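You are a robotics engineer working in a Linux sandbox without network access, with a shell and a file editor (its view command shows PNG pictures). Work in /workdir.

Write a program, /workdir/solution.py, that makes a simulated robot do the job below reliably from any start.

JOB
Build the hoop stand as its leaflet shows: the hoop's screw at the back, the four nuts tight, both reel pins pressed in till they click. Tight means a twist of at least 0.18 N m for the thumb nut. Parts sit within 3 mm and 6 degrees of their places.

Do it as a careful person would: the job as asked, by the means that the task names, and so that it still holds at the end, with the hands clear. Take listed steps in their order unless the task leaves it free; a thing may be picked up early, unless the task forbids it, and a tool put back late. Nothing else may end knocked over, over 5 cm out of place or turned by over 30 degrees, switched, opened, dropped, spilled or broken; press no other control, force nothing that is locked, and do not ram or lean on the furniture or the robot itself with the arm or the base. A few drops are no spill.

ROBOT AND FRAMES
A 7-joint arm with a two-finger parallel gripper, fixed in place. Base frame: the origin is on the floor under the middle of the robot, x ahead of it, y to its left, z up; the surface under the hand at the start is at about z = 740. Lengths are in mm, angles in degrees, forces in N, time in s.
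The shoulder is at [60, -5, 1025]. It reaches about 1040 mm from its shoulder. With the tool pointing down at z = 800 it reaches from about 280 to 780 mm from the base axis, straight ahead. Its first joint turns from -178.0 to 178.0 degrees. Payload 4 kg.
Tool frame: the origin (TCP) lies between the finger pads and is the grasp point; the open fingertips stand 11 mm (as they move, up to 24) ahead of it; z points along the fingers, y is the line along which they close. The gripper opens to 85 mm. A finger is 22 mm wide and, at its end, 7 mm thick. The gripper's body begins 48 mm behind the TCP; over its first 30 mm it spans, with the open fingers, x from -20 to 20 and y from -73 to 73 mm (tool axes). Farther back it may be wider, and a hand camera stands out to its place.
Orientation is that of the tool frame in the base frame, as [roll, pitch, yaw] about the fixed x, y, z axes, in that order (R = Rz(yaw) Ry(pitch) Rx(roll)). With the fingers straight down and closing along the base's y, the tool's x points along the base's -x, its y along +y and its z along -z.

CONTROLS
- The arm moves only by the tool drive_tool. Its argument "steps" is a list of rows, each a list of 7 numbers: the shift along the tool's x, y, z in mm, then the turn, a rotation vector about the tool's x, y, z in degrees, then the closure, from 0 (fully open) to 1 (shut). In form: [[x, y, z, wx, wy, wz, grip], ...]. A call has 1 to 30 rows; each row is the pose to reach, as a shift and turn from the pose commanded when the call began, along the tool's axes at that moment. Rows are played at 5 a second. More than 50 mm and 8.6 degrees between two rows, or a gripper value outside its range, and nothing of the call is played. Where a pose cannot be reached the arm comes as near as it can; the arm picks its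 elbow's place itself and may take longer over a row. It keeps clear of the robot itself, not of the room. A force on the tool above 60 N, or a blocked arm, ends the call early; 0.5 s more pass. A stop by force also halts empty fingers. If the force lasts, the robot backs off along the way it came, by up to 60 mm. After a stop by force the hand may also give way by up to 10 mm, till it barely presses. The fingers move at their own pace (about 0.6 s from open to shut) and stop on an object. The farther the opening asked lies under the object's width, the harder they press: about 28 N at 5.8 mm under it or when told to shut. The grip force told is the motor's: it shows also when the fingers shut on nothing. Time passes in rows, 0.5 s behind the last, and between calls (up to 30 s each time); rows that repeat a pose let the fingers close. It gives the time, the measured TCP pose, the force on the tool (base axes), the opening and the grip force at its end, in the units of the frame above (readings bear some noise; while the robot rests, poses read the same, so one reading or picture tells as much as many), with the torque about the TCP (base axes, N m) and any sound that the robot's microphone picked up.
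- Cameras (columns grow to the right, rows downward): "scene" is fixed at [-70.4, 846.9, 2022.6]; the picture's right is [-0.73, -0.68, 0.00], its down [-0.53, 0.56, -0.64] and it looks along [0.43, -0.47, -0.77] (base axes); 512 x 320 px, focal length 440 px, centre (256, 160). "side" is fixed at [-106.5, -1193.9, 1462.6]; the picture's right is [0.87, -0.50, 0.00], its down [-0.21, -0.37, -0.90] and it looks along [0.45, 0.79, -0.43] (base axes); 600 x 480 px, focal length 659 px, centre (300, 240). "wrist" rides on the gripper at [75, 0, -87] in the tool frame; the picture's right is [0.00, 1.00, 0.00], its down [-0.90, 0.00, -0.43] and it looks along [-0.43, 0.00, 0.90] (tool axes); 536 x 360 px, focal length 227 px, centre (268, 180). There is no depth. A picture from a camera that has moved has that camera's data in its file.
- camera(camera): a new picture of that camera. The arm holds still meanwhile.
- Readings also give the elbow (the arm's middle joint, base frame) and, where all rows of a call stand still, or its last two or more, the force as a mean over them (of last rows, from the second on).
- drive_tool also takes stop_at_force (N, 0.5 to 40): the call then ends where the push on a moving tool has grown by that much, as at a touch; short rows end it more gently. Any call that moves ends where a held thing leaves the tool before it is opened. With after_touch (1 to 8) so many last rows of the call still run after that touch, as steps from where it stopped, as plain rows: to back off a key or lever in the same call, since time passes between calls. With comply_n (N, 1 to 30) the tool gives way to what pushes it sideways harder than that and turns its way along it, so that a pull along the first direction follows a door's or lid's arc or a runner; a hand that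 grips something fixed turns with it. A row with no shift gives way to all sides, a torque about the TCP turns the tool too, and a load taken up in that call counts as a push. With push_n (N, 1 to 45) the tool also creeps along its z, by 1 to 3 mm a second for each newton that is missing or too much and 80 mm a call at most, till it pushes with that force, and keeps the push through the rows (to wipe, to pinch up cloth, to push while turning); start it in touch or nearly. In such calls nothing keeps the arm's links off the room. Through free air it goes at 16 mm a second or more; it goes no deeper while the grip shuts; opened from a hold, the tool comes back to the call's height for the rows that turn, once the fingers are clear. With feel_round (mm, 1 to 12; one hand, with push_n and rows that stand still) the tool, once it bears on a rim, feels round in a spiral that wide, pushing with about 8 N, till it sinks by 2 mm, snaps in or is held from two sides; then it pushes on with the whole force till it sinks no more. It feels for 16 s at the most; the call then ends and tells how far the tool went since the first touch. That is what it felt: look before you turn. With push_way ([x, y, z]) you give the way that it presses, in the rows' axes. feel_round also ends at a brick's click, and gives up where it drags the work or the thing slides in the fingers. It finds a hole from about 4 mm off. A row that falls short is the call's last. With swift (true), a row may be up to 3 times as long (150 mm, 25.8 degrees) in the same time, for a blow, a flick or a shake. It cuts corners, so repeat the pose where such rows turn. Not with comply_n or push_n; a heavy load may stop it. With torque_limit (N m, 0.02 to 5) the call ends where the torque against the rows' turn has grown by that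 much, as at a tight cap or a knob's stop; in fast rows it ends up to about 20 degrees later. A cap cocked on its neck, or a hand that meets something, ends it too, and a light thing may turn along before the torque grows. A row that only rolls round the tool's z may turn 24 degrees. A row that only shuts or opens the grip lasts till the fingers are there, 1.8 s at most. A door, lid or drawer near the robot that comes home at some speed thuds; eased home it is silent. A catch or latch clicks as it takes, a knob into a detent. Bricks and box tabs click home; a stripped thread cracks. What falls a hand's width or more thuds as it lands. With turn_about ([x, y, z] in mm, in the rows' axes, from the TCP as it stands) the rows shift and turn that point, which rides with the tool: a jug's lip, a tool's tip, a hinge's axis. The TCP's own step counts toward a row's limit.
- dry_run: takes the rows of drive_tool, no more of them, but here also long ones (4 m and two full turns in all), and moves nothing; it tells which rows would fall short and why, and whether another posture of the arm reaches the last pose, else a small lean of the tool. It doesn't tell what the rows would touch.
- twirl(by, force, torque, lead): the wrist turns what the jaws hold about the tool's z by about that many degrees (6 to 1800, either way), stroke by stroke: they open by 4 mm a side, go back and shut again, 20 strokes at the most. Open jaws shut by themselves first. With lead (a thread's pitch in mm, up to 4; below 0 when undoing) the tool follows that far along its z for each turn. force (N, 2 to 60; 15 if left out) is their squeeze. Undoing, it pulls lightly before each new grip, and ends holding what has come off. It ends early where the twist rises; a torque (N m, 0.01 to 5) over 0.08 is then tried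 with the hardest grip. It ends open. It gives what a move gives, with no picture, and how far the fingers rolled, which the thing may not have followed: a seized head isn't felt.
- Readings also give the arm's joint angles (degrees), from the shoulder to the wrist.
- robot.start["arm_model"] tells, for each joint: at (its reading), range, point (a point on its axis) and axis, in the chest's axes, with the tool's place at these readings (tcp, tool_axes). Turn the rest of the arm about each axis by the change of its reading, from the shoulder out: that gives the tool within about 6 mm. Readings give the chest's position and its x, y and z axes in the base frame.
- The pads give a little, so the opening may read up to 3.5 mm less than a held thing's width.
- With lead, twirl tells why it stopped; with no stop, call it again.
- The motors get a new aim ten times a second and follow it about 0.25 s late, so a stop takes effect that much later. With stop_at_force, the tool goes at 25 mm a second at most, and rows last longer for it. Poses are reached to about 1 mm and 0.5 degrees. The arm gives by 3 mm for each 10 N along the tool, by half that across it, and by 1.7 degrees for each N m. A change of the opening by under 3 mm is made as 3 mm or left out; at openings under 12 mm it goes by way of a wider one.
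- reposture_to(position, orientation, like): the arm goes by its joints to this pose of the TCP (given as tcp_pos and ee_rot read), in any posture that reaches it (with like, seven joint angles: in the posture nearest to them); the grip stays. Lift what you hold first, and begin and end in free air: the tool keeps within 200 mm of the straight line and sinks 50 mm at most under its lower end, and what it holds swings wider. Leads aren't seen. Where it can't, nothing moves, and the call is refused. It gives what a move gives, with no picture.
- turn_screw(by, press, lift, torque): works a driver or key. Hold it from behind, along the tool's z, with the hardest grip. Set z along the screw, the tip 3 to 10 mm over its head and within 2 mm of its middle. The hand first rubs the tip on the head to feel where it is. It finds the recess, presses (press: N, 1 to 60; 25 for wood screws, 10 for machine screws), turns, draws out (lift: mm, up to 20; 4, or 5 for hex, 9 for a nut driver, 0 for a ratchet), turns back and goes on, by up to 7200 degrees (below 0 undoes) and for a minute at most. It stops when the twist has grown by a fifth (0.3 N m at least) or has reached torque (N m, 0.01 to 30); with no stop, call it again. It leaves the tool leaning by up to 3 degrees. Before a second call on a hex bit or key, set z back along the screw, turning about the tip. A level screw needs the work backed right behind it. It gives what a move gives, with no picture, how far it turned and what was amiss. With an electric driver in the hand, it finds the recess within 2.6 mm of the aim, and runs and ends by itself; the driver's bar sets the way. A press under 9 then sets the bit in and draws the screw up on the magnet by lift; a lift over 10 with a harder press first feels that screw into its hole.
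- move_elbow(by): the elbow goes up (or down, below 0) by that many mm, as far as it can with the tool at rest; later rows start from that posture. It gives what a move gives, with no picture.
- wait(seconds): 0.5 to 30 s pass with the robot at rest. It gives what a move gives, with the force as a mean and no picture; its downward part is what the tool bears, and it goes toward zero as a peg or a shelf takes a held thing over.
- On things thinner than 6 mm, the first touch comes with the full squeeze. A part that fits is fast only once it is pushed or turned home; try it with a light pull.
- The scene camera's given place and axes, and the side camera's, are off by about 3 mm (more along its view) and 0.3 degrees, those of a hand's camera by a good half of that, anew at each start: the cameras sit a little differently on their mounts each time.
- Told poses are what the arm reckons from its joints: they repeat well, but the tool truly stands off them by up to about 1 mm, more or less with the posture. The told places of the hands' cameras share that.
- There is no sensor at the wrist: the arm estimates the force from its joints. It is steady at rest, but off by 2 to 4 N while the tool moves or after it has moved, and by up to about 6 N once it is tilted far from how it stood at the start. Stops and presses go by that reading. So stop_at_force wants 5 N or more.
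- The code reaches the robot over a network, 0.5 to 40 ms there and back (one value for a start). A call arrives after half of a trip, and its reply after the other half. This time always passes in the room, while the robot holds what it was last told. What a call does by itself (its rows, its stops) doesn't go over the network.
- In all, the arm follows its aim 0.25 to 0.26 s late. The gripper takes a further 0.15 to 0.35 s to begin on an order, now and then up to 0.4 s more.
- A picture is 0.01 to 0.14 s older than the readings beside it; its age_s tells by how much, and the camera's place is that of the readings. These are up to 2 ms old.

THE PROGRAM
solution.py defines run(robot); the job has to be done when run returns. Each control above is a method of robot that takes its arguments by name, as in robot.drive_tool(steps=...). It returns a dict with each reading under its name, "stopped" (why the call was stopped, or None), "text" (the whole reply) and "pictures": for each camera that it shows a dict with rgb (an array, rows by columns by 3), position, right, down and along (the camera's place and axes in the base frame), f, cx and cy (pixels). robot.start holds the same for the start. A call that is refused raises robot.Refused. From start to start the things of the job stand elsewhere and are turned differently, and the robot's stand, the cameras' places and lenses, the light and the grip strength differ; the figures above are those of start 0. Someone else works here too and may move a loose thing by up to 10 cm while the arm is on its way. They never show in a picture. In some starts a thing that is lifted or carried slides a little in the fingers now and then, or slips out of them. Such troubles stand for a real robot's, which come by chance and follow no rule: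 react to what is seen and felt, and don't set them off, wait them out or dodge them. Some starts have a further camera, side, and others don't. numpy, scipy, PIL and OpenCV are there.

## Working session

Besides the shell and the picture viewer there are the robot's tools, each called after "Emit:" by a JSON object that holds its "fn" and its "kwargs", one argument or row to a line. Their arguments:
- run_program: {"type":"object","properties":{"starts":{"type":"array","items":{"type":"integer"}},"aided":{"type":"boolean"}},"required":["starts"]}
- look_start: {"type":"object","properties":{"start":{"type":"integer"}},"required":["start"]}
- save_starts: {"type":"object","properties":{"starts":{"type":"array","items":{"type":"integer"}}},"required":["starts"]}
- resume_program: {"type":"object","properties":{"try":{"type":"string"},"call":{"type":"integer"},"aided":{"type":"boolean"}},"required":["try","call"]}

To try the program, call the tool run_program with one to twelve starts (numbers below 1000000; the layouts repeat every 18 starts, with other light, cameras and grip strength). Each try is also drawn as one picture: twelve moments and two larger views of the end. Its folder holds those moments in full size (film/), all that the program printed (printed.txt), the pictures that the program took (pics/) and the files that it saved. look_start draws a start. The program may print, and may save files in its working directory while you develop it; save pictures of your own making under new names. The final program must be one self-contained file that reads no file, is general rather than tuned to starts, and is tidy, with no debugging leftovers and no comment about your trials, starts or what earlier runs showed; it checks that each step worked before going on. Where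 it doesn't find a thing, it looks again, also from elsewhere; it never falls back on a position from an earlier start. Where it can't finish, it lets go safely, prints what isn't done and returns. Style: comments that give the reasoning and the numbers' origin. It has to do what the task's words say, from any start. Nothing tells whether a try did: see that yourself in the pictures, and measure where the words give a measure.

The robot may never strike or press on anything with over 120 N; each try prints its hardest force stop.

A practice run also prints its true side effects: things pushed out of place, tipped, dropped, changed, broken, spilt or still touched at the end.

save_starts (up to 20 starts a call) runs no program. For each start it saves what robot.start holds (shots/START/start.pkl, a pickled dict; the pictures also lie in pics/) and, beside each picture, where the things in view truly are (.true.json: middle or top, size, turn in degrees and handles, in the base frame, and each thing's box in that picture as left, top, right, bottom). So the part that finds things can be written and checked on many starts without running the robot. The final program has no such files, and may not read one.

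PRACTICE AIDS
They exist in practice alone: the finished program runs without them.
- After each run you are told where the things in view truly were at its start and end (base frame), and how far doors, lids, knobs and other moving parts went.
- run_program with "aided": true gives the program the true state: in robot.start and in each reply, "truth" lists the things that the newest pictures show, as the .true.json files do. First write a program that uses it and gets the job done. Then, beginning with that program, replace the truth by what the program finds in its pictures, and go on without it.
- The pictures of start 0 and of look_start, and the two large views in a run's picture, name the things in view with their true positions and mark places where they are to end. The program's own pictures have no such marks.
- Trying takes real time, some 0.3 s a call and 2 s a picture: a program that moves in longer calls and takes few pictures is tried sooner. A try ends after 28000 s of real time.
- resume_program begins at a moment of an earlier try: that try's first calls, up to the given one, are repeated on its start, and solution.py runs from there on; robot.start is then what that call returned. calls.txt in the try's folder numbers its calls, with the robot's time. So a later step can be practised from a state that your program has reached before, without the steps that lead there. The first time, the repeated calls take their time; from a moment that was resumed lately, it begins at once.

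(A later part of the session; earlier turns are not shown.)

View /workdir/v/a.png

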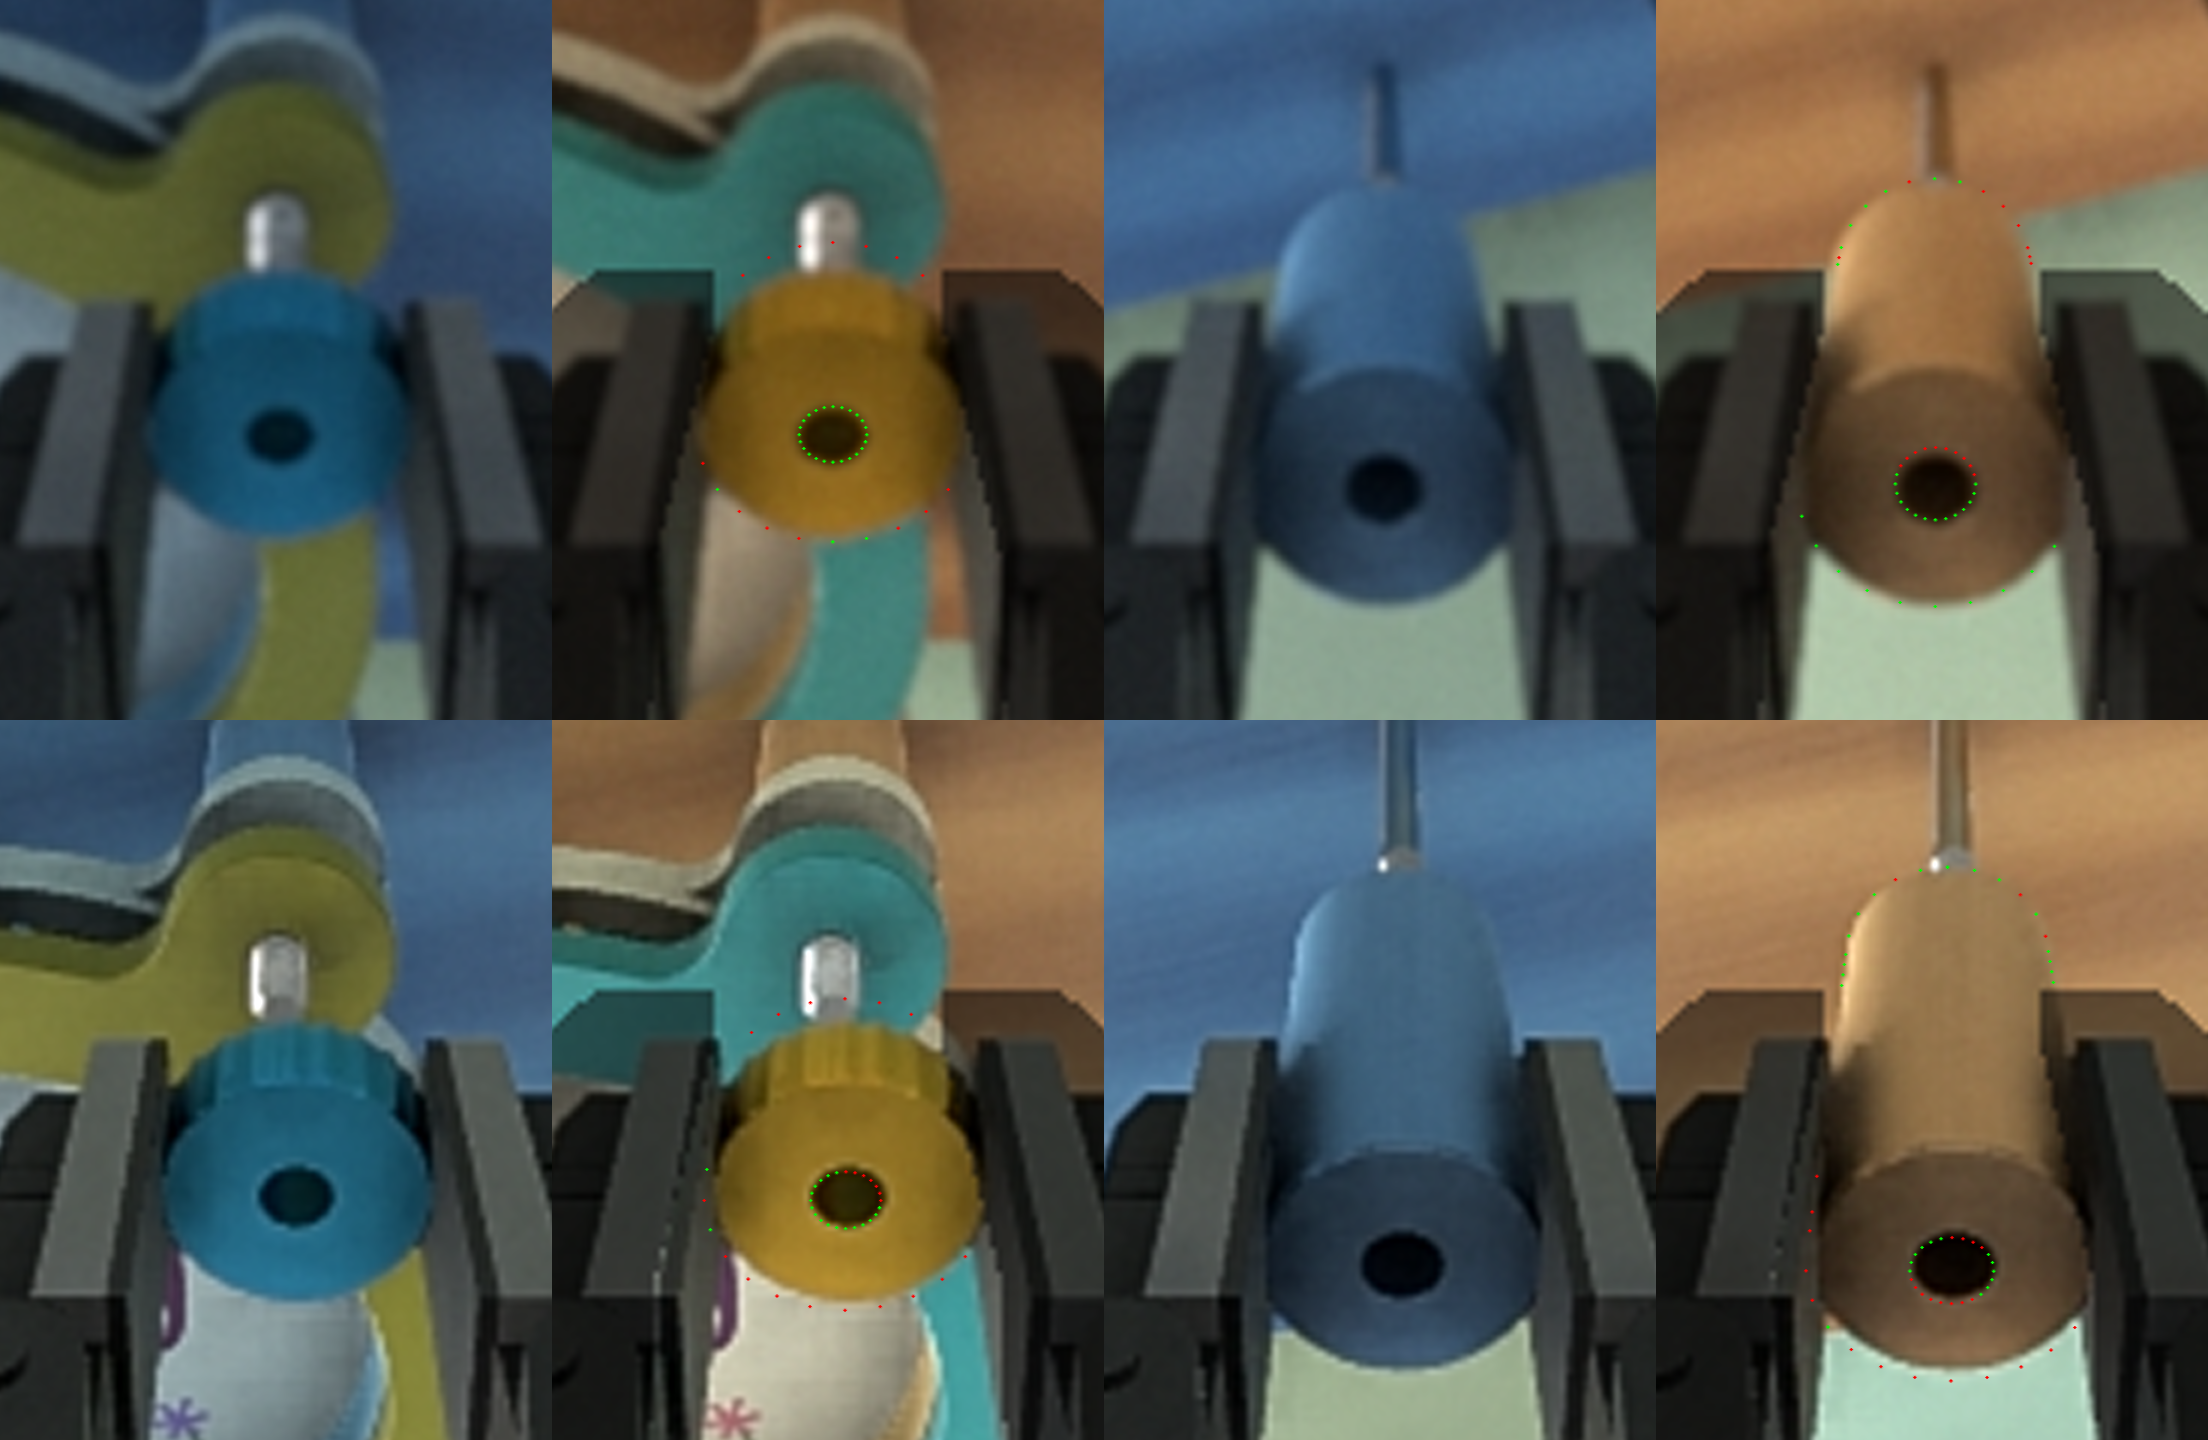

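```bash
cd /workdir; wc -l src/*; cat mk.sh; cat src/a_geom.py src/a_zdev.py src/b_parts.py
```

```text
   98 src/a_geom.py
   20 src/a_zdev.py
  132 src/b_parts.py
  208 src/c_view.py
  264 src/d_world.py
  163 src/e_arm.py
  240 src/f_plan.py
  391 src/g_job.py
 1516 total
#!/bin/bash
# mk.sh final | mk.sh 'python set expr for SKIP'
cd /workdir
if [ "$1" = final ]; then cat src/*.py | grep -v '#DEV$' > solution.py
else cat src/*.py > solution.py; echo "SKIP.update(${1:-()})" >> solution.py; fi
python -c "import ast;ast.parse(open('solution.py').read())" && wc -l solution.py
"""Builds the hoop stand in the order of its leaflet.

The hand camera surveys the table and keeps a model of every thing on it. Each part is gripped
where that model leaves room, measured again in the fingers over its place, and lowered by feel.
Lengths are in mm, angles in degrees, forces in N.
"""
import functools
import itertools

import cv2
import numpy as np
from scipy.spatial.transform import Rotation

TABLE = 740.0
UP = np.array([0.0, 0.0, 1.0])


class Trouble(Exception):
    """A step went wrong; it is worth a fresh look and another try."""


class Impasse(Exception):
    """The job cannot go on."""


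# ---------------------------------------------------------------- geometry

def rot(vector):
    """Rotation matrix of a rotation vector."""
    return cv2.Rodrigues(np.radians(np.asarray(vector, float)))[0]


def rotvec(matrix):
    return Rotation.from_matrix(matrix).as_rotvec(degrees=True)


def wrap(angle, period=360.0):
    return (angle + period / 2) % period - period / 2


def heading(angle):
    angle = np.radians(angle)
    return np.stack([np.cos(angle), np.sin(angle), 0 * angle], -1)


def bearing(vector):
    return float(np.degrees(np.arctan2(vector[1], vector[0])))


def apart(a, b):
    """Distance between two places as seen from above."""
    return float(np.hypot(a[0] - b[0], a[1] - b[1]))


class Pose:
    """A rigid frame: origin p, and axes in the columns of R."""

    def __init__(self, p, R=None):
        self.p = np.array(p, float)
        self.R = np.eye(3) if R is None else np.array(R, float)

    @staticmethod
    def flat(x, y, z, yaw=0.0):
        return Pose([x, y, z], rot([0, 0, yaw]))

    def __call__(self, points):
        return np.asarray(points, float) @ self.R.T + self.p

    def __matmul__(self, other):
        return Pose(self(other.p), self.R @ other.R)

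    def inverse(self):
        return Pose(-self.R.T @ self.p, self.R.T)

    def shifted(self, by):
        return Pose(self.p + by, self.R)

    def stepped(self, step):
        """This frame after a shift and a turn (six numbers) along its own axes."""
        return self @ Pose(step[:3], rot(step[3:]))

    def step_to(self, other):
        between = self.inverse() @ other
        return np.r_[between.p, rotvec(between.R)]

    def gap(self, other):
        """Distance and angle to another frame."""
        step = self.step_to(other)
        return np.linalg.norm(step[:3]), np.linalg.norm(step[3:])

    @property
    def yaw(self):
        return bearing(self.R[:, 0])

    @property
    def lean(self):
        """Angle between the frame's z and the vertical."""
        return float(np.degrees(np.arccos(np.clip(self.R[2, 2], -1, 1))))
import sys, pickle, time  #DEV
LOG = [sys.stdout]  #DEV
CLOCK = [0.0]  #DEV
def fmt(x):  #DEV
    if isinstance(x, Pose): return '<%.1f %.1f %.1f y%.1f l%.1f>' % (*x.p, x.yaw, x.lean)  #DEV
    if isinstance(x, np.ndarray): return '[' + ' '.join('%.2f' % v for v in x.ravel()) + ']'  #DEV
    if isinstance(x, (float, np.floating)): return '%.2f' % x  #DEV
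    return str(x)  #DEV
def note(*x):  #DEV
    if LOG[0]: print('%.0f' % CLOCK[0], *map(fmt, x), file=LOG[0], flush=True)  #DEV
MERITS = []  #DEV
PICTURES, CALLS, SNAPS, SKIP = [0], [0], {}, set()  #DEV
def trace(control, arguments, reply):  #DEV
    CLOCK[0] = reply['time']; CALLS[0] += 1  #DEV
    options = {k: v for k, v in arguments.items() if k != 'steps'}  #DEV
    if control != 'wait': note('      .', CALLS[0], control[:5], len(arguments.get('steps', '')), options or '', reply['tcp_pos'], reply['ee_rot'], 'F', reply['wrist_force'], 'w', reply['grip_width'], 'j3,7', reply['joint angles'][2], reply['joint angles'][6], (reply['stopped'] or '')[:70], reply.get('heard') or '', reply.get('fingers rolled', ''))  #DEV
def snapshot(job):  #DEV
    SNAPS[PICTURES[0]] = dict(tcp=(job.arm.pose.p, job.arm.pose.R), w=job.arm.width, mount=job.world.mount, mat=job.world.mat, held=job.held and job.held.kind.name, hold=job.held and (job.grip.hold.p, job.grip.hold.R),  #DEV
        things=[(t.kind.name, t.pose.p, t.pose.R, t.lost, t.place is not None) for t in job.world.things])  #DEV
    if LOG[0] not in (None, sys.stdout): pickle.dump(SNAPS, open('snaps.pkl', 'wb'))  #DEV


# ---------------------------------------------------------------- shapes of the parts

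class Solid:
    """An upright prism in a part's frame: round, perhaps with a bore, or oblong with these half sides."""

    def __init__(self, colour, low, high, radius=0.0, bore=0.0, half=None, at=(0, 0)):
        self.colour, self.low, self.high, self.radius, self.bore = colour, low, high, radius, bore
        self.half, self.at = half, np.r_[at, 0.0]
        if half is None:
            self.outward = heading(np.linspace(0, 360, max(24, int(1.6 * radius)), endpoint=False))
            self.rim = self.corners = self.at + radius * self.outward
            self.inner = self.at + bore * self.outward
            if bore:
                self.rim, self.outward = np.vstack([self.rim, self.inner]), np.vstack([self.outward, -self.outward])
        else:
            sides = [(angle, along) for angle in (0, 90, 180, 270)
                     for length in [half[angle % 180 == 0]] for along in np.linspace(-length, length, int(length / 2) + 4)[1:-1]]
            angles, along = np.array(sides).T
            self.outward = heading(angles)
            self.rim = self.at + self.outward * np.r_[half, 0] + heading(angles + 90) * along[:, None]
            self.corners = self.at + np.array([[1, 1, 0], [-1, 1, 0], [-1, -1, 0], [1, -1, 0]]) * np.r_[half, 0]

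    def distance(self, points):
        """From each point to the surface; below zero inside."""
        x, y, z = np.moveaxis(points - self.at, -1, 0)
        gaps = [np.maximum(self.low - z, z - self.high)]
        if self.half is not None:
            gaps += [np.abs(x) - self.half[0], np.abs(y) - self.half[1]]
        else:
            r = np.hypot(x, y)
            gaps.append(np.maximum(r - self.radius, self.bore - r) if self.bore else r - self.radius)
        return np.linalg.norm(np.maximum(gaps, 0), axis=0) + np.minimum(np.max(gaps, 0), 0)

    def ends(self, plan):
        return np.array([plan + self.low * UP, plan + self.high * UP])

    def outline(self, eye):
        """Rows of (point, way out of the material, way along the edge) on the outline seen from eye.

        An edge belongs to the outline where just one of its two faces is turned to the eye.
        """
        facing = ((eye - self.rim) * self.outward).sum(1) > 0
        rows = []
        for z, side in ((self.high, 1), (self.low, -1)):
            rim = np.stack([self.rim + z * UP, self.outward + side * UP, np.cross(UP, self.outward)], 1)
            rows += list(rim[facing != (side * (eye[2] - z) > 0)])
        if self.half is None and apart(eye, self.at) > self.radius:
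            spread = np.degrees(np.arccos(self.radius / apart(eye, self.at)))
            for way in heading(bearing(eye - self.at) + np.array([spread, -spread])):
                rows += [[self.at + self.radius * way + z * UP, way, UP] for z in np.arange(self.low + 2, self.high - 1, 2.5)]
        return np.reshape(rows, (-1, 3, 3))


class Kind:
    """A kind of thing: its solids, the holes (x, y, z, radius) in its top, and how it is handled.

    period: the turn about its z after which it looks the same, 0 if it is round. mark: a colour
    that tells it from others. grip: width and height of the place to pinch, and the height under
    which the fingertips may not go. wall: for a ring, the radius of that place and its bearings.
    tilt: how far the hand may lean when it puts the part in. lying: its pose on its side.
    """

    def __init__(self, name, solids, holes=(), count=1, period=0, mark=None, grip=None, wall=None,
                 tilt=0, lying=None, reversible=False):
        self.name, self.solids, self.count, self.period, self.mark = name, solids, count, period, mark
        self.grip, self.wall, self.tilt, self.lying, self.reversible = grip, wall, tilt, lying, reversible
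        self.holes = [Solid(None, z, z, radius, at=(x, y)) for x, y, z, radius in holes]
        self.colours = sorted({solid.colour for solid in solids if solid.colour})
        self.colour = "+".join(self.colours)
        self.height = max(solid.high for solid in solids if solid.colour)
        self.middle = UP * self.height / 2
        self.points = np.vstack([end for solid in solids for end in solid.ends(solid.corners)])
        self.size = np.linalg.norm(self.points - self.middle, axis=1).max()

    def distance(self, points, colours=None):
        return np.min([solid.distance(points) for solid in self.solids if colours is None or solid.colour in colours], 0)


def on_side(height, radius, slope=0.0):
    """A round part lying along x with its foot ahead, the axis sloping down from the foot."""
    R = rot([0, -90 - slope, 0])
    return Pose(UP * radius - R[:, 2] * height, R)


def ring(name, colour, bore, hole, wall, rim=()):
    solids = [Solid(colour, 0, 9, 74, bore), *rim] + [Solid(colour, 0, 9, 14, at=lug) for lug in LUGS]
    return Kind(name, solids, [(*lug, 9, hole) for lug in LUGS], period=90, grip=(74 - bore, 4, 2), tilt=26,
                wall=(wall, [side + off for side in (0, 90, 180, 270) for off in (0, -14, 14)]))


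def reel(colour):
    solids = [Solid("wood", 0, 4, 16), Solid(colour, 4, 38, 15.5), Solid("wood", 38, 42, 16)]
    return Kind(colour + " reel", solids, [(0, 0, 42, 3.8)], mark=colour, grip=(32, 30, 8), tilt=21,
                lying=on_side(21, 16), reversible=True)


# The kit's sizes, measured in close pictures. In the base's frame x runs toward the reels and y
# to the back. The rods are 6 thick; they are given as 10 so that no point of the hand misses them.
LUGS = [(60, 60), (-60, -60), (-60, 60), (60, -60)]
MIDDLE = np.array([-40, 0])
RODS = MIDDLE + LUGS
BACK_HOLE, MIDDLE_HOLE, RECESS = (100, 62), (100, 8), (100, -56)

# The leaflet is known by its foot, at y = 0; it leans back by 29 degrees, here as six steps.
LEAFLET = Kind("leaflet", [Solid("other", 0, 2, half=(210, 30), at=(0, 30))]
               + [Solid(None, 0, 45 * k + 45, half=(210, 120 - 12.5 * k), at=(0, 120 + 12.5 * k)) for k in range(6)],
               period=360)
BASE = Kind("base", [Solid("wood", 0, 22, half=(135, 95))] + [Solid(None, 22, 123, 5, at=rod) for rod in RODS],
            [(*BACK_HOLE, 22, 3.26), (*MIDDLE_HOLE, 22, 3.26), (*RECESS, 22, 23)], period=180)
BLOCK = Kind("pin block", [Solid("wood", 0, 20, half=(50, 25))], [(-25, 0, 20, 3.6), (25, 0, 20, 3.6)], period=180,
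             grip=(50, 10, 6))
SEAT = ring("seat ring", "cream", 55.5, 3.55, 64.75, [Solid("cream", 0, 13, 74, 68.4)])
CLAMP = ring("clamp ring", "teal", 58.5, 3.65, 66.25)
HOOP = Kind("hoop", [Solid("wood", 0, 16, 66, 62), Solid("wood", 2, 16, 62, 58), Solid("cream", 1, 2, 58),
                     Solid("brass", 4, 12, half=(3, 6), at=(-7, 72)), Solid("brass", 4, 12, half=(3, 6), at=(7, 72)),
                     Solid("brass", 6, 10, half=(4.2, 3.4), at=(16, 73))], period=360, mark="brass",
            grip=(8, 10, 6), wall=(62, range(135, 406, 15)), tilt=26)
PILLAR = Kind("pillar", [Solid("wood", 0, 55, 12)], [(0, 0, 55, 3.45)], count=4, grip=(24, 44, 8), tilt=11,
              lying=on_side(27.5, 12), reversible=True)
NUT = Kind("thumb nut", [Solid("brass", 0, 14, 12.5)], [(0, 0, 14, 3.1)], count=4, grip=(25, 7, 2), tilt=3,
           lying=on_side(7, 12.5), reversible=True)
PIN = Kind("reel pin", [Solid("cream", 0, 10, 3), Solid("cream", 10, 20, 9), Solid("cream", 20, 70, 3)], count=2,
           grip=(6, 48, 22), tilt=50, lying=on_side(20, 9, 7))
GREEN, PURPLE = reel("green"), reel("purple")
CUSHION = Kind("pincushion", [Solid("wood", 0, 22, 22)]
               + [Solid("red", 22, 22 + z, 21 * np.sqrt(1 - (z / 18) ** 2)) for z in (3, 7, 11, 14, 16.5)],
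               mark="red", grip=(44, 20, 13), tilt=21, lying=on_side(11, 22))

# Large things are looked for first, so that their pixels cannot be taken for small ones.
KINDS = [BASE, LEAFLET, HOOP, SEAT, CLAMP, BLOCK, CUSHION, GREEN, PURPLE, PILLAR, NUT, PIN]
```

```bash
cd /workdir; cat src/c_view.py src/e_arm.py
```

```text
# ---------------------------------------------------------------- pictures

# Colours as (log R/G, log B/G) less those of the green mat, which takes out the light's cast
# and the exposure: middle and spread of each, measured on the parts.
COLOURS = {
    "mat": ((0.0, 0.0), (0.06, 0.06)),
    "cream": ((0.2, 0.02), (0.05, 0.07)),
    "wood": ((0.41, -0.25), (0.11, 0.11)),
    "teal": ((-0.5, 0.09), (0.2, 0.08)),
    "green": ((-0.24, -0.28), (0.12, 0.11)),
    "purple": ((0.66, 0.58), (0.25, 0.22)),
    "red": ((0.85, 0.01), (0.22, 0.09)),
    "brass": ((0.39, -0.85), (0.16, 0.2)),
}

# The left finger's outline in the hand camera's picture at four openings, from the knuckle over
# the tip (eighth point) and down the pad's near edge; then the palm's.
FINGER_OUTLINES = {
    0: [32, 360, 186, 255, 202, 252, 232, 255, 238, 243, 247, 208, 257, 199, 267, 199, 267, 240, 265, 285, 260, 360],
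    25: [20, 360, 150, 255, 166, 252, 195, 255, 206, 243, 222, 208, 233, 199, 244, 199, 234, 240, 233, 285, 233, 360],
    51: [5, 360, 112, 263, 128, 259, 158, 261, 175, 247, 196, 212, 208, 202, 220, 202, 200, 246, 200, 295, 207, 360],
    85: [-60, 360, 40, 286, 60, 283, 92, 283, 120, 267, 156, 223, 169, 212, 183, 212, 147, 266, 150, 308, 168, 360],
}
PALM_OUTLINE = [(165, 360), (205, 326), (268, 326), (268, 360)]


def hand_mask(shape, opening, holding):
    """1 where the hand camera sees past the hand, with 4 px to spare for the camera's seat."""
    finger = np.array([np.interp(opening, list(FINGER_OUTLINES), column)
                       for column in zip(*FINGER_OUTLINES.values())]).reshape(-1, 2)
    pad = np.vstack([finger[7:], finger[:6:-1] + [(20, 0), (20, 40), (18, 44), (9, 34)]])
    mask = np.ones(shape, np.uint8)
    for outline in [finger, PALM_OUTLINE] + ([] if holding else [pad]):
        cv2.fillPoly(mask, [np.int32(outline)], 0)
    return cv2.erode(mask & mask[:, ::-1], np.ones((9, 9), np.uint8)).astype(np.float32)


def mat_tone(views):
    """Tone of the mat: the commonest pale green in these pictures."""
    tones = np.vstack([view.tone[view.clear > 0][::5] for view in views])
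    green = -tones[:, 0] - tones[:, 1]
    tones = tones[(green > 0.14) & (green < 0.5) & (tones[:, 2] > 4.2)]
    if len(tones) < 500:
        raise Impasse("the green mat is not in sight")
    counts, reds, blues = np.histogram2d(tones[:, 0], tones[:, 1], 100, [[-0.6, 0.4]] * 2)
    red, blue = np.unravel_index(cv2.GaussianBlur(counts, (0, 0), 1.5).argmax(), counts.shape)
    return np.median(tones[np.abs(tones[:, :2] - [reds[red], blues[blue]]).max(1) < 0.06], 0)


class View:
    """A picture with its camera's place and a map of each colour; `opening` is for the hand camera."""

    def __init__(self, picture, opening=None, holding=False):
        axes = np.array([picture[key] for key in ("right", "down", "along")], float).T
        self.camera = self.told = Pose(picture["position"], Rotation.from_matrix(axes).as_matrix())
        self.f = picture["f"]
        self.centre = np.array([picture["cx"], picture["cy"]]) - 0.5
        self.rgb = picture["rgb"].astype(np.float32)
        self.shape = self.rgb.shape[:2]
        self.clear = np.ones(self.shape, np.float32) if opening is None else hand_mask(self.shape, opening, holding)
        # log R/G, log B/G and log brightness; the 6 keeps black from blowing up.
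        level = np.log(cv2.GaussianBlur(self.rgb, (0, 0), 0.7) + 6)
        self.tone = np.dstack([level[..., 0] - level[..., 1], level[..., 2] - level[..., 1], level.mean(2)])
        self.maps = {}

    def sort_colours(self, mat):
        tone = self.tone - mat
        misfit = np.array([(((tone[..., :2] - np.float32(middle)) / np.float32(spread)) ** 2).sum(2)
                           for middle, spread in COLOURS.values()])
        best = np.where(misfit.min(0) < 9, misfit.argmin(0), -1)
        self.maps = {name: (best == i).astype(np.float32) for i, name in enumerate(COLOURS)}
        self.maps["cream"] *= tone[..., 2] > -0.6
        self.maps["other"] = 1 - self.maps["mat"]

    def colour(self, name):
        """1 where this colour is the likeliest, 0 elsewhere. Names may be joined by '+'."""
        if name not in self.maps:
            self.maps[name] = np.max([self.maps[key] for key in name.split("+")], 0)
        return self.maps[name]

    def project(self, points, camera=None):
        camera = camera or self.camera
        local = (np.asarray(points, float) - camera.p) @ camera.R
        return np.clip(self.centre + self.f * local[..., :2] / np.maximum(local[..., 2:], 1.0), -9999, 9999)

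    def plane(self, corner, step, z):
        """Homography from the cells of a level grid at height z to pixels."""
        lens = np.array([[self.f, 0, self.centre[0]], [0, self.f, self.centre[1]], [0, 0, 1]])
        return lens @ self.camera.R.T @ np.column_stack([[step, 0, 0], [0, step, 0], np.r_[corner, z] - self.camera.p])

    def silhouette(self, kind, pose, colour=None):
        """1 on the pixels that the thing covers, or its solids of one colour do."""
        mask = np.zeros(self.shape, np.uint8)
        for solid in kind.solids:
            if colour in (None, solid.colour):
                outlines = [cv2.convexHull(np.float32(self.project(pose(solid.ends(solid.corners))).reshape(-1, 2)))]
                if solid.bore:
                    through = cv2.intersectConvexConvex(*map(cv2.convexHull, np.float32(self.project(pose(solid.ends(solid.inner))))))[1]
                    outlines += [] if through is None else [through]
                cv2.fillPoly(mask, [np.int32(outline * 16) for outline in outlines], 1, shift=4)
        return mask

    def sight(self, kind, pose):
        """The share of the thing's outline that is in the picture and not behind the hand."""
        return float(sample(self.clear, self.project(pose(kind.points))[None]).mean())


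def sample(image, pixels, method=cv2.INTER_LINEAR):
    """Values of an image at a two-dimensional array of pixels; 0 outside it."""
    pixels = pixels.astype(np.float32)
    return cv2.remap(image, pixels[..., 0], pixels[..., 1], method)


# ---------------------------------------------------------------- fitting outlines

def find_edges(view, camera, kind, pose, window, lenient):
    """Looks for each point of a thing's outline and holes within `window` px of where it should be.

    Returns the points that are in sight, their normals in the picture, the pixels at which the
    edge was found, and whether it was. An outline has the solid's colour on its inner side only
    (if lenient, a strong edge may have it on both); a hole is darker than the face round it.
    """
    eye = pose.inverse()(camera.p)
    groups = [(colour, np.vstack([solid.outline(eye) for solid in kind.solids if solid.colour == colour]))
              for colour in kind.colours]
    groups += [(None, np.stack([hole.rim + hole.high * UP, -hole.outward, np.cross(UP, hole.outward)], 1))
               for hole in kind.holes if eye[2] - hole.high > 0.4 * apart(eye, hole.at)]
    # Profiles across the edge run in quarter pixels; `gap` samples (1.75 px) is clear of the blur.
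    gap = 7
    offsets = np.arange(-int(4 * window) - gap, int(4 * window) + gap + 1) / 4
    results = []
    for colour, rows in groups:
        points, outward, along = rows.swapaxes(0, 1)
        pixels = view.project(pose(points), camera)
        tangent = view.project(pose(points + 0.1 * along), camera) - pixels
        normal = tangent[:, ::-1] * [1, -1] / (np.linalg.norm(tangent, axis=1)[:, None] + 1e-9)
        normal *= np.sign(((view.project(pose(points + 0.1 * outward), camera) - pixels) * normal).sum(1))[:, None]
        grid = pixels[:, None] + offsets[None, :, None] * normal[:, None]
        seen = sample(view.clear, grid).min(1) > 0.99
        profile = cv2.GaussianBlur(sample(view.rgb, grid, cv2.INTER_CUBIC), (0, 1), 2.0, sigmaY=1e-3)
        slope = np.gradient(profile, axis=1)[:, gap:-gap] * 4
        if colour is None:
            strength, gate = np.maximum(-slope.sum(2) / np.sqrt(3), 0), 1.0
        else:
            change = profile[:, 2 * gap:] - profile[:, :-2 * gap]
            strength = np.maximum((slope * change).sum(2) / (np.linalg.norm(change, axis=2) + 1e-6), 0)
            own = sample(view.colour(colour), grid)
            gate = own[:, :-2 * gap] * (1 - (0.6 if lenient else 1.0) * own[:, 2 * gap:])
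            seen &= sample(view.silhouette(kind, pose, colour), (view.project(pose(points)) + 1.7 * normal)[None])[0] == 0
        peak = np.zeros(strength.shape, bool)
        peak[:, 1:-1] = (strength[:, 1:-1] >= strength[:, :-2]) & (strength[:, 1:-1] > strength[:, 2:])
        merit = strength * gate * peak * np.exp(-0.5 * (offsets[gap:-gap] / window) ** 2)
        best, index = np.clip(merit.argmax(1), 1, merit.shape[1] - 2), np.arange(len(points))
        left, middle, right = (strength[index, best + k] for k in (-1, 0, 1))
        offset = offsets[gap + best] + np.clip((right - left) / (4 * middle - 2 * left - 2 * right + 1e-6), -1, 1) / 4
        found = merit[index, best] > 2.0
        results.append((points[seen], normal[seen], (pixels + offset[:, None] * normal)[seen], found[seen]))
    return [np.concatenate(column) for column in zip(*results)]


class Fit:
    """A thing's pose, the share and the count of its edge points in sight that agree with it."""

    def __init__(self, pose, share=0.0, count=0, mount=None):
        self.pose, self.share, self.count, self.mount = pose, share, count, mount


def fit_edges(views, kind, pose, leeway, windows=(4, 2.5, 1.5, 1.5), frame=None, lenient=False, calibrate=False):
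    """Moves a thing until its edges lie on those in the pictures.

    leeway: how far the pose may be off along and about the axes of `frame`, by default level axes
    at the thing's middle. With calibrate, the camera's seat on the hand is fitted as well; its
    leeway is what the task gives for it.
    """
    frame = frame or Pose(pose(kind.middle))
    inside = frame.inverse() @ pose
    leeway = np.r_[leeway, np.array([1.8, 1.8, 3.0, 0.2, 0.2, 0.2]) * calibrate]
    free = np.flatnonzero(leeway)
    state = np.zeros(12)

    def placed(state):
        return (frame.stepped(state[:6]) @ inside,
                [view.told.stepped(state[6:]) if calibrate else view.camera for view in views])

    def misses(state):
        now, cameras = placed(state)
        return np.concatenate([((view.project(now(points), camera) - pixels) * normal).sum(1)
                               for view, camera, (points, normal, pixels, _) in zip(views, cameras, marks)])

    if not views:
        return Fit(pose)
    for window in windows:
        now, cameras = placed(state)
        marks = [find_edges(view, camera, kind, now, window, lenient) for view, camera in zip(views, cameras)]
        found = np.concatenate([mark[3] for mark in marks])
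        if found.sum() < 8:
            return Fit(pose)
        for softness in (window, window / 2, window / 4):
            miss = misses(state)
            slopes = np.array([(misses(state + 0.01 * np.eye(12)[i]) - miss) / 0.01 for i in free]).T
            # Neighbouring points share their errors, so each counts as if it were 0.7 px off.
            weight = found / (1 + (miss / softness) ** 2) ** 2 / 0.7 ** 2
            normal = slopes.T @ (weight[:, None] * slopes) + np.diag(leeway[free] ** -2.0)
            state[free] -= np.linalg.solve(normal, slopes.T @ (weight * miss) + state[free] / leeway[free] ** 2)
    good = found & (np.abs(misses(state)) < 0.8)
    return Fit(placed(state)[0], float(good.mean()), int(good.sum()), state[6:])


# ---------------------------------------------------------------- the arm

CAMERA = np.array([75.0, 0.0, -87.0])  # the hand camera's place in the tool frame
WRIST = 310.0                          # from the TCP back to the wrist's pitch joint


def tool(place, yaw, tilt=0.0):
    """The tool pointing down with its camera side toward yaw, the fingers leaning that way by tilt."""
    side = heading(yaw)
    return Pose(place, np.column_stack([side, np.cross(-UP, side), -UP]) @ rot([0, tilt, 0]))


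def viewpoint(eye, yaw, tilt):
    """The tool's pose that brings the hand camera to `eye`."""
    return tool(eye, yaw, tilt) @ Pose(-CAMERA)


class Chain:
    """The arm's joints, for telling what it can reach with its elbow straight up."""

    def __init__(self, start):
        model, chest = start["arm_model"], np.array(start["chest position"])
        self.at, self.range = np.array(model["at"]), np.array(model["range"])
        self.points = np.array(model["point"]) + chest
        self.axes = np.array([axis / np.linalg.norm(axis) for axis in model["axis"]])
        self.tool = Pose(model["tcp"] + chest, Rotation.from_matrix(np.array(model["tool_axes"]).T).as_matrix())
        self.foot = self.points[0] * [1, 1, 0]

    def polar(self, pose, near=0.0):
        """Azimuth, radius, height, lean (two numbers) and roll; the roll is about the last joint's angle."""
        azimuth = bearing(pose.p - self.foot)
        R = rot(-azimuth * UP) @ pose.R
        axis = np.cross(-UP, R[:, 2])
        lean = axis / (np.linalg.norm(axis) + 1e-9) * (180 - pose.lean)
        roll = near + wrap(bearing((rot(-lean) @ R)[:, 0]) - near)
        return np.array([azimuth, apart(pose.p, self.foot), pose.p[2], lean[0], lean[1], roll])

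    def pose(self, polar):
        azimuth, radius, height, lean_x, lean_y, roll = polar
        return (Pose(self.foot + heading(azimuth) * radius + height * UP, rot(azimuth * UP) @ rot([lean_x, lean_y, 0]))
                @ tool(np.zeros(3), roll))

    def between(self, corners):
        """Poses along a line through polar corners, at most 20 mm and 4 degrees apart."""
        poses = [self.pose(corners[0])]
        for start, end in zip(corners, corners[1:]):
            turn, out, up, lean_x, lean_y, roll = np.abs(end - start)
            length = np.linalg.norm([np.radians(turn) * max(start[1], end[1]), out, up])
            count = int(np.ceil(max(length / 20, (turn + roll + np.hypot(lean_x, lean_y)) / 4)))
            poses += [self.pose(start + (end - start) * k / count) for k in range(1, count + 1)]
        return poses

    def forward(self, angles):
        link, points, axes = Pose(np.zeros(3)), [], []
        for point, axis, turn in zip(self.points, self.axes, angles - self.at):
            points.append(link(point))
            axes.append(link.R @ axis)
            R = rot(axis * turn)
            link = link @ Pose(point - R @ point, R)
        return link @ self.tool, np.array(points), np.array(axes)

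    def solve(self, pose):
        """Joint angles for this pose with the third joint near 0 and the elbow not quite straight, or None."""
        wrist = pose([0, 0, -WRIST])
        if not 215 < apart(wrist, self.foot) < 735:
            return None
        azimuth = bearing(wrist - self.foot)
        angles = np.array([azimuth, 40, 0, 80, 0, 60, wrap(bearing(pose.R[:, 1]) + 90 - azimuth)])
        low, high = self.range[:, 0] + 3, self.range[:, 1] - 3
        low[3] = 14
        for _ in range(40):
            now, points, axes = self.forward(angles)
            error = np.r_[(pose.p - now.p) / 300, np.radians(rotvec(pose.R @ now.R.T))]
            slopes = np.vstack([np.cross(axes, now.p - points).T / 300, axes.T, 0.03 * np.eye(7)[2]])
            wanted = np.r_[error, -0.03 * np.radians(angles[2])]
            step = np.degrees(np.linalg.solve(slopes.T @ slopes + 1e-4 * np.eye(7), slopes.T @ wanted))
            moved = np.clip(angles + step * min(1, 20 / (np.abs(step).max() + 1e-9)), low, high) - angles
            angles += moved
            if np.abs(moved).max() < 0.05:
                break
        return angles if np.linalg.norm(error) < 0.004 else None

    def reaches(self, pose, rise=0.0):
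        """Whether the arm reaches this pose and the one `rise` above it, with room to spare in the last joint."""
        solutions = (self.solve(pose.shifted(z * UP)) for z in {0.0, rise})
        return all(angles is not None and abs(angles[6]) < 160 for angles in solutions)


class Arm:
    """The robot's controls in terms of base-frame poses. `span` is the width of what the jaws hold."""

    def __init__(self, robot):
        self.robot, self.chain = robot, Chain(robot.start)
        self.closure, self.span, self.sounds = 0.0, None, ""
        self.read(robot.start)

    def read(self, reply):
        self.pose = Pose(reply["tcp_pos"], Rotation.from_euler("xyz", reply["ee_rot"], degrees=True).as_matrix())
        self.joints, self.width = np.array(reply["joint angles"]), reply["grip_width"]
        self.stopped = reply.get("stopped") or ""
        self.sounds += str(reply.get("heard") or "")

    def call(self, control, **arguments):
        try:
            reply = getattr(self.robot, control)(**arguments)
        except self.robot.Refused as refusal:
            raise Trouble(f"{control} was refused: {refusal}")
        self.read(reply)
        trace(control, arguments, reply)  #DEV
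        if self.span and self.width < self.span - 3:
            self.span = None
            raise Trouble("the part slipped out of the fingers")
        return reply

    def view(self):
        """A picture of the hand camera; the pause is longer than a picture's age."""
        self.call("wait", seconds=0.5)
        picture = self.robot.camera(camera="wrist")["pictures"]["wrist"]
        PICTURES[0] += 1; CALLS[0] += 1  #DEV
        return View(picture, self.width, holding=bool(self.span))

    def drive(self, poses, **options):
        """Plays these poses as rows, 20 to a call so that no call turns by half a turn. False if stopped."""
        for first in range(0, len(poses), 20):
            rows = [[*self.pose.step_to(pose).tolist(), self.closure] for pose in poses[first:first + 20]]
            self.call("drive_tool", steps=rows, **options)
            if self.stopped:
                return False
        return True

    def line(self, goal, stride=40.0, **options):
        whole = self.pose.step_to(goal)
        count = int(np.ceil(max(np.linalg.norm(whole[:3]) / stride, np.linalg.norm(whole[3:]) / 7.5, 1)))
        return self.drive([self.pose.stepped(whole * k / count) for k in range(1, count + 1)], **options)

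    def lift(self, by):
        return self.line(self.pose.shifted(by * UP))

    def settle(self, goal, tolerance=0.3):
        """Nudges the tool to the goal. The joints stick and then overshoot, so small errors are taken by 0.6."""
        for _ in range(8):
            distance, angle = self.pose.gap(goal)
            if apart(self.pose.p, goal.p) < tolerance and distance < tolerance + 0.7 and angle < 0.7:
                break
            self.line(self.pose.stepped(self.pose.step_to(goal) * (0.6 if distance < 1.5 and angle < 1.5 else 1.0)))

    def sink(self, goal, force, stride=4.0):
        """Goes down to the goal until the push has grown by `force`. Returns how far above the goal it ended."""
        self.line(goal, stride, stop_at_force=force)
        return self.pose.p[2] - goal.p[2]

    def press(self, goal, force, stride=4.0):
        """Like sink, but aims deeper by what the arm gives (0.3 mm a newton), so that the force is reached."""
        depth = 2 + 0.35 * force
        return self.sink(goal.shifted(-depth * UP), force, stride) - depth

    def jaws(self, opening):
        if opening:
            self.span = None
        self.closure = float(np.clip(1 - opening / 85, 0, 1))
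        self.call("drive_tool", steps=[[0.0] * 6 + [self.closure]])
```

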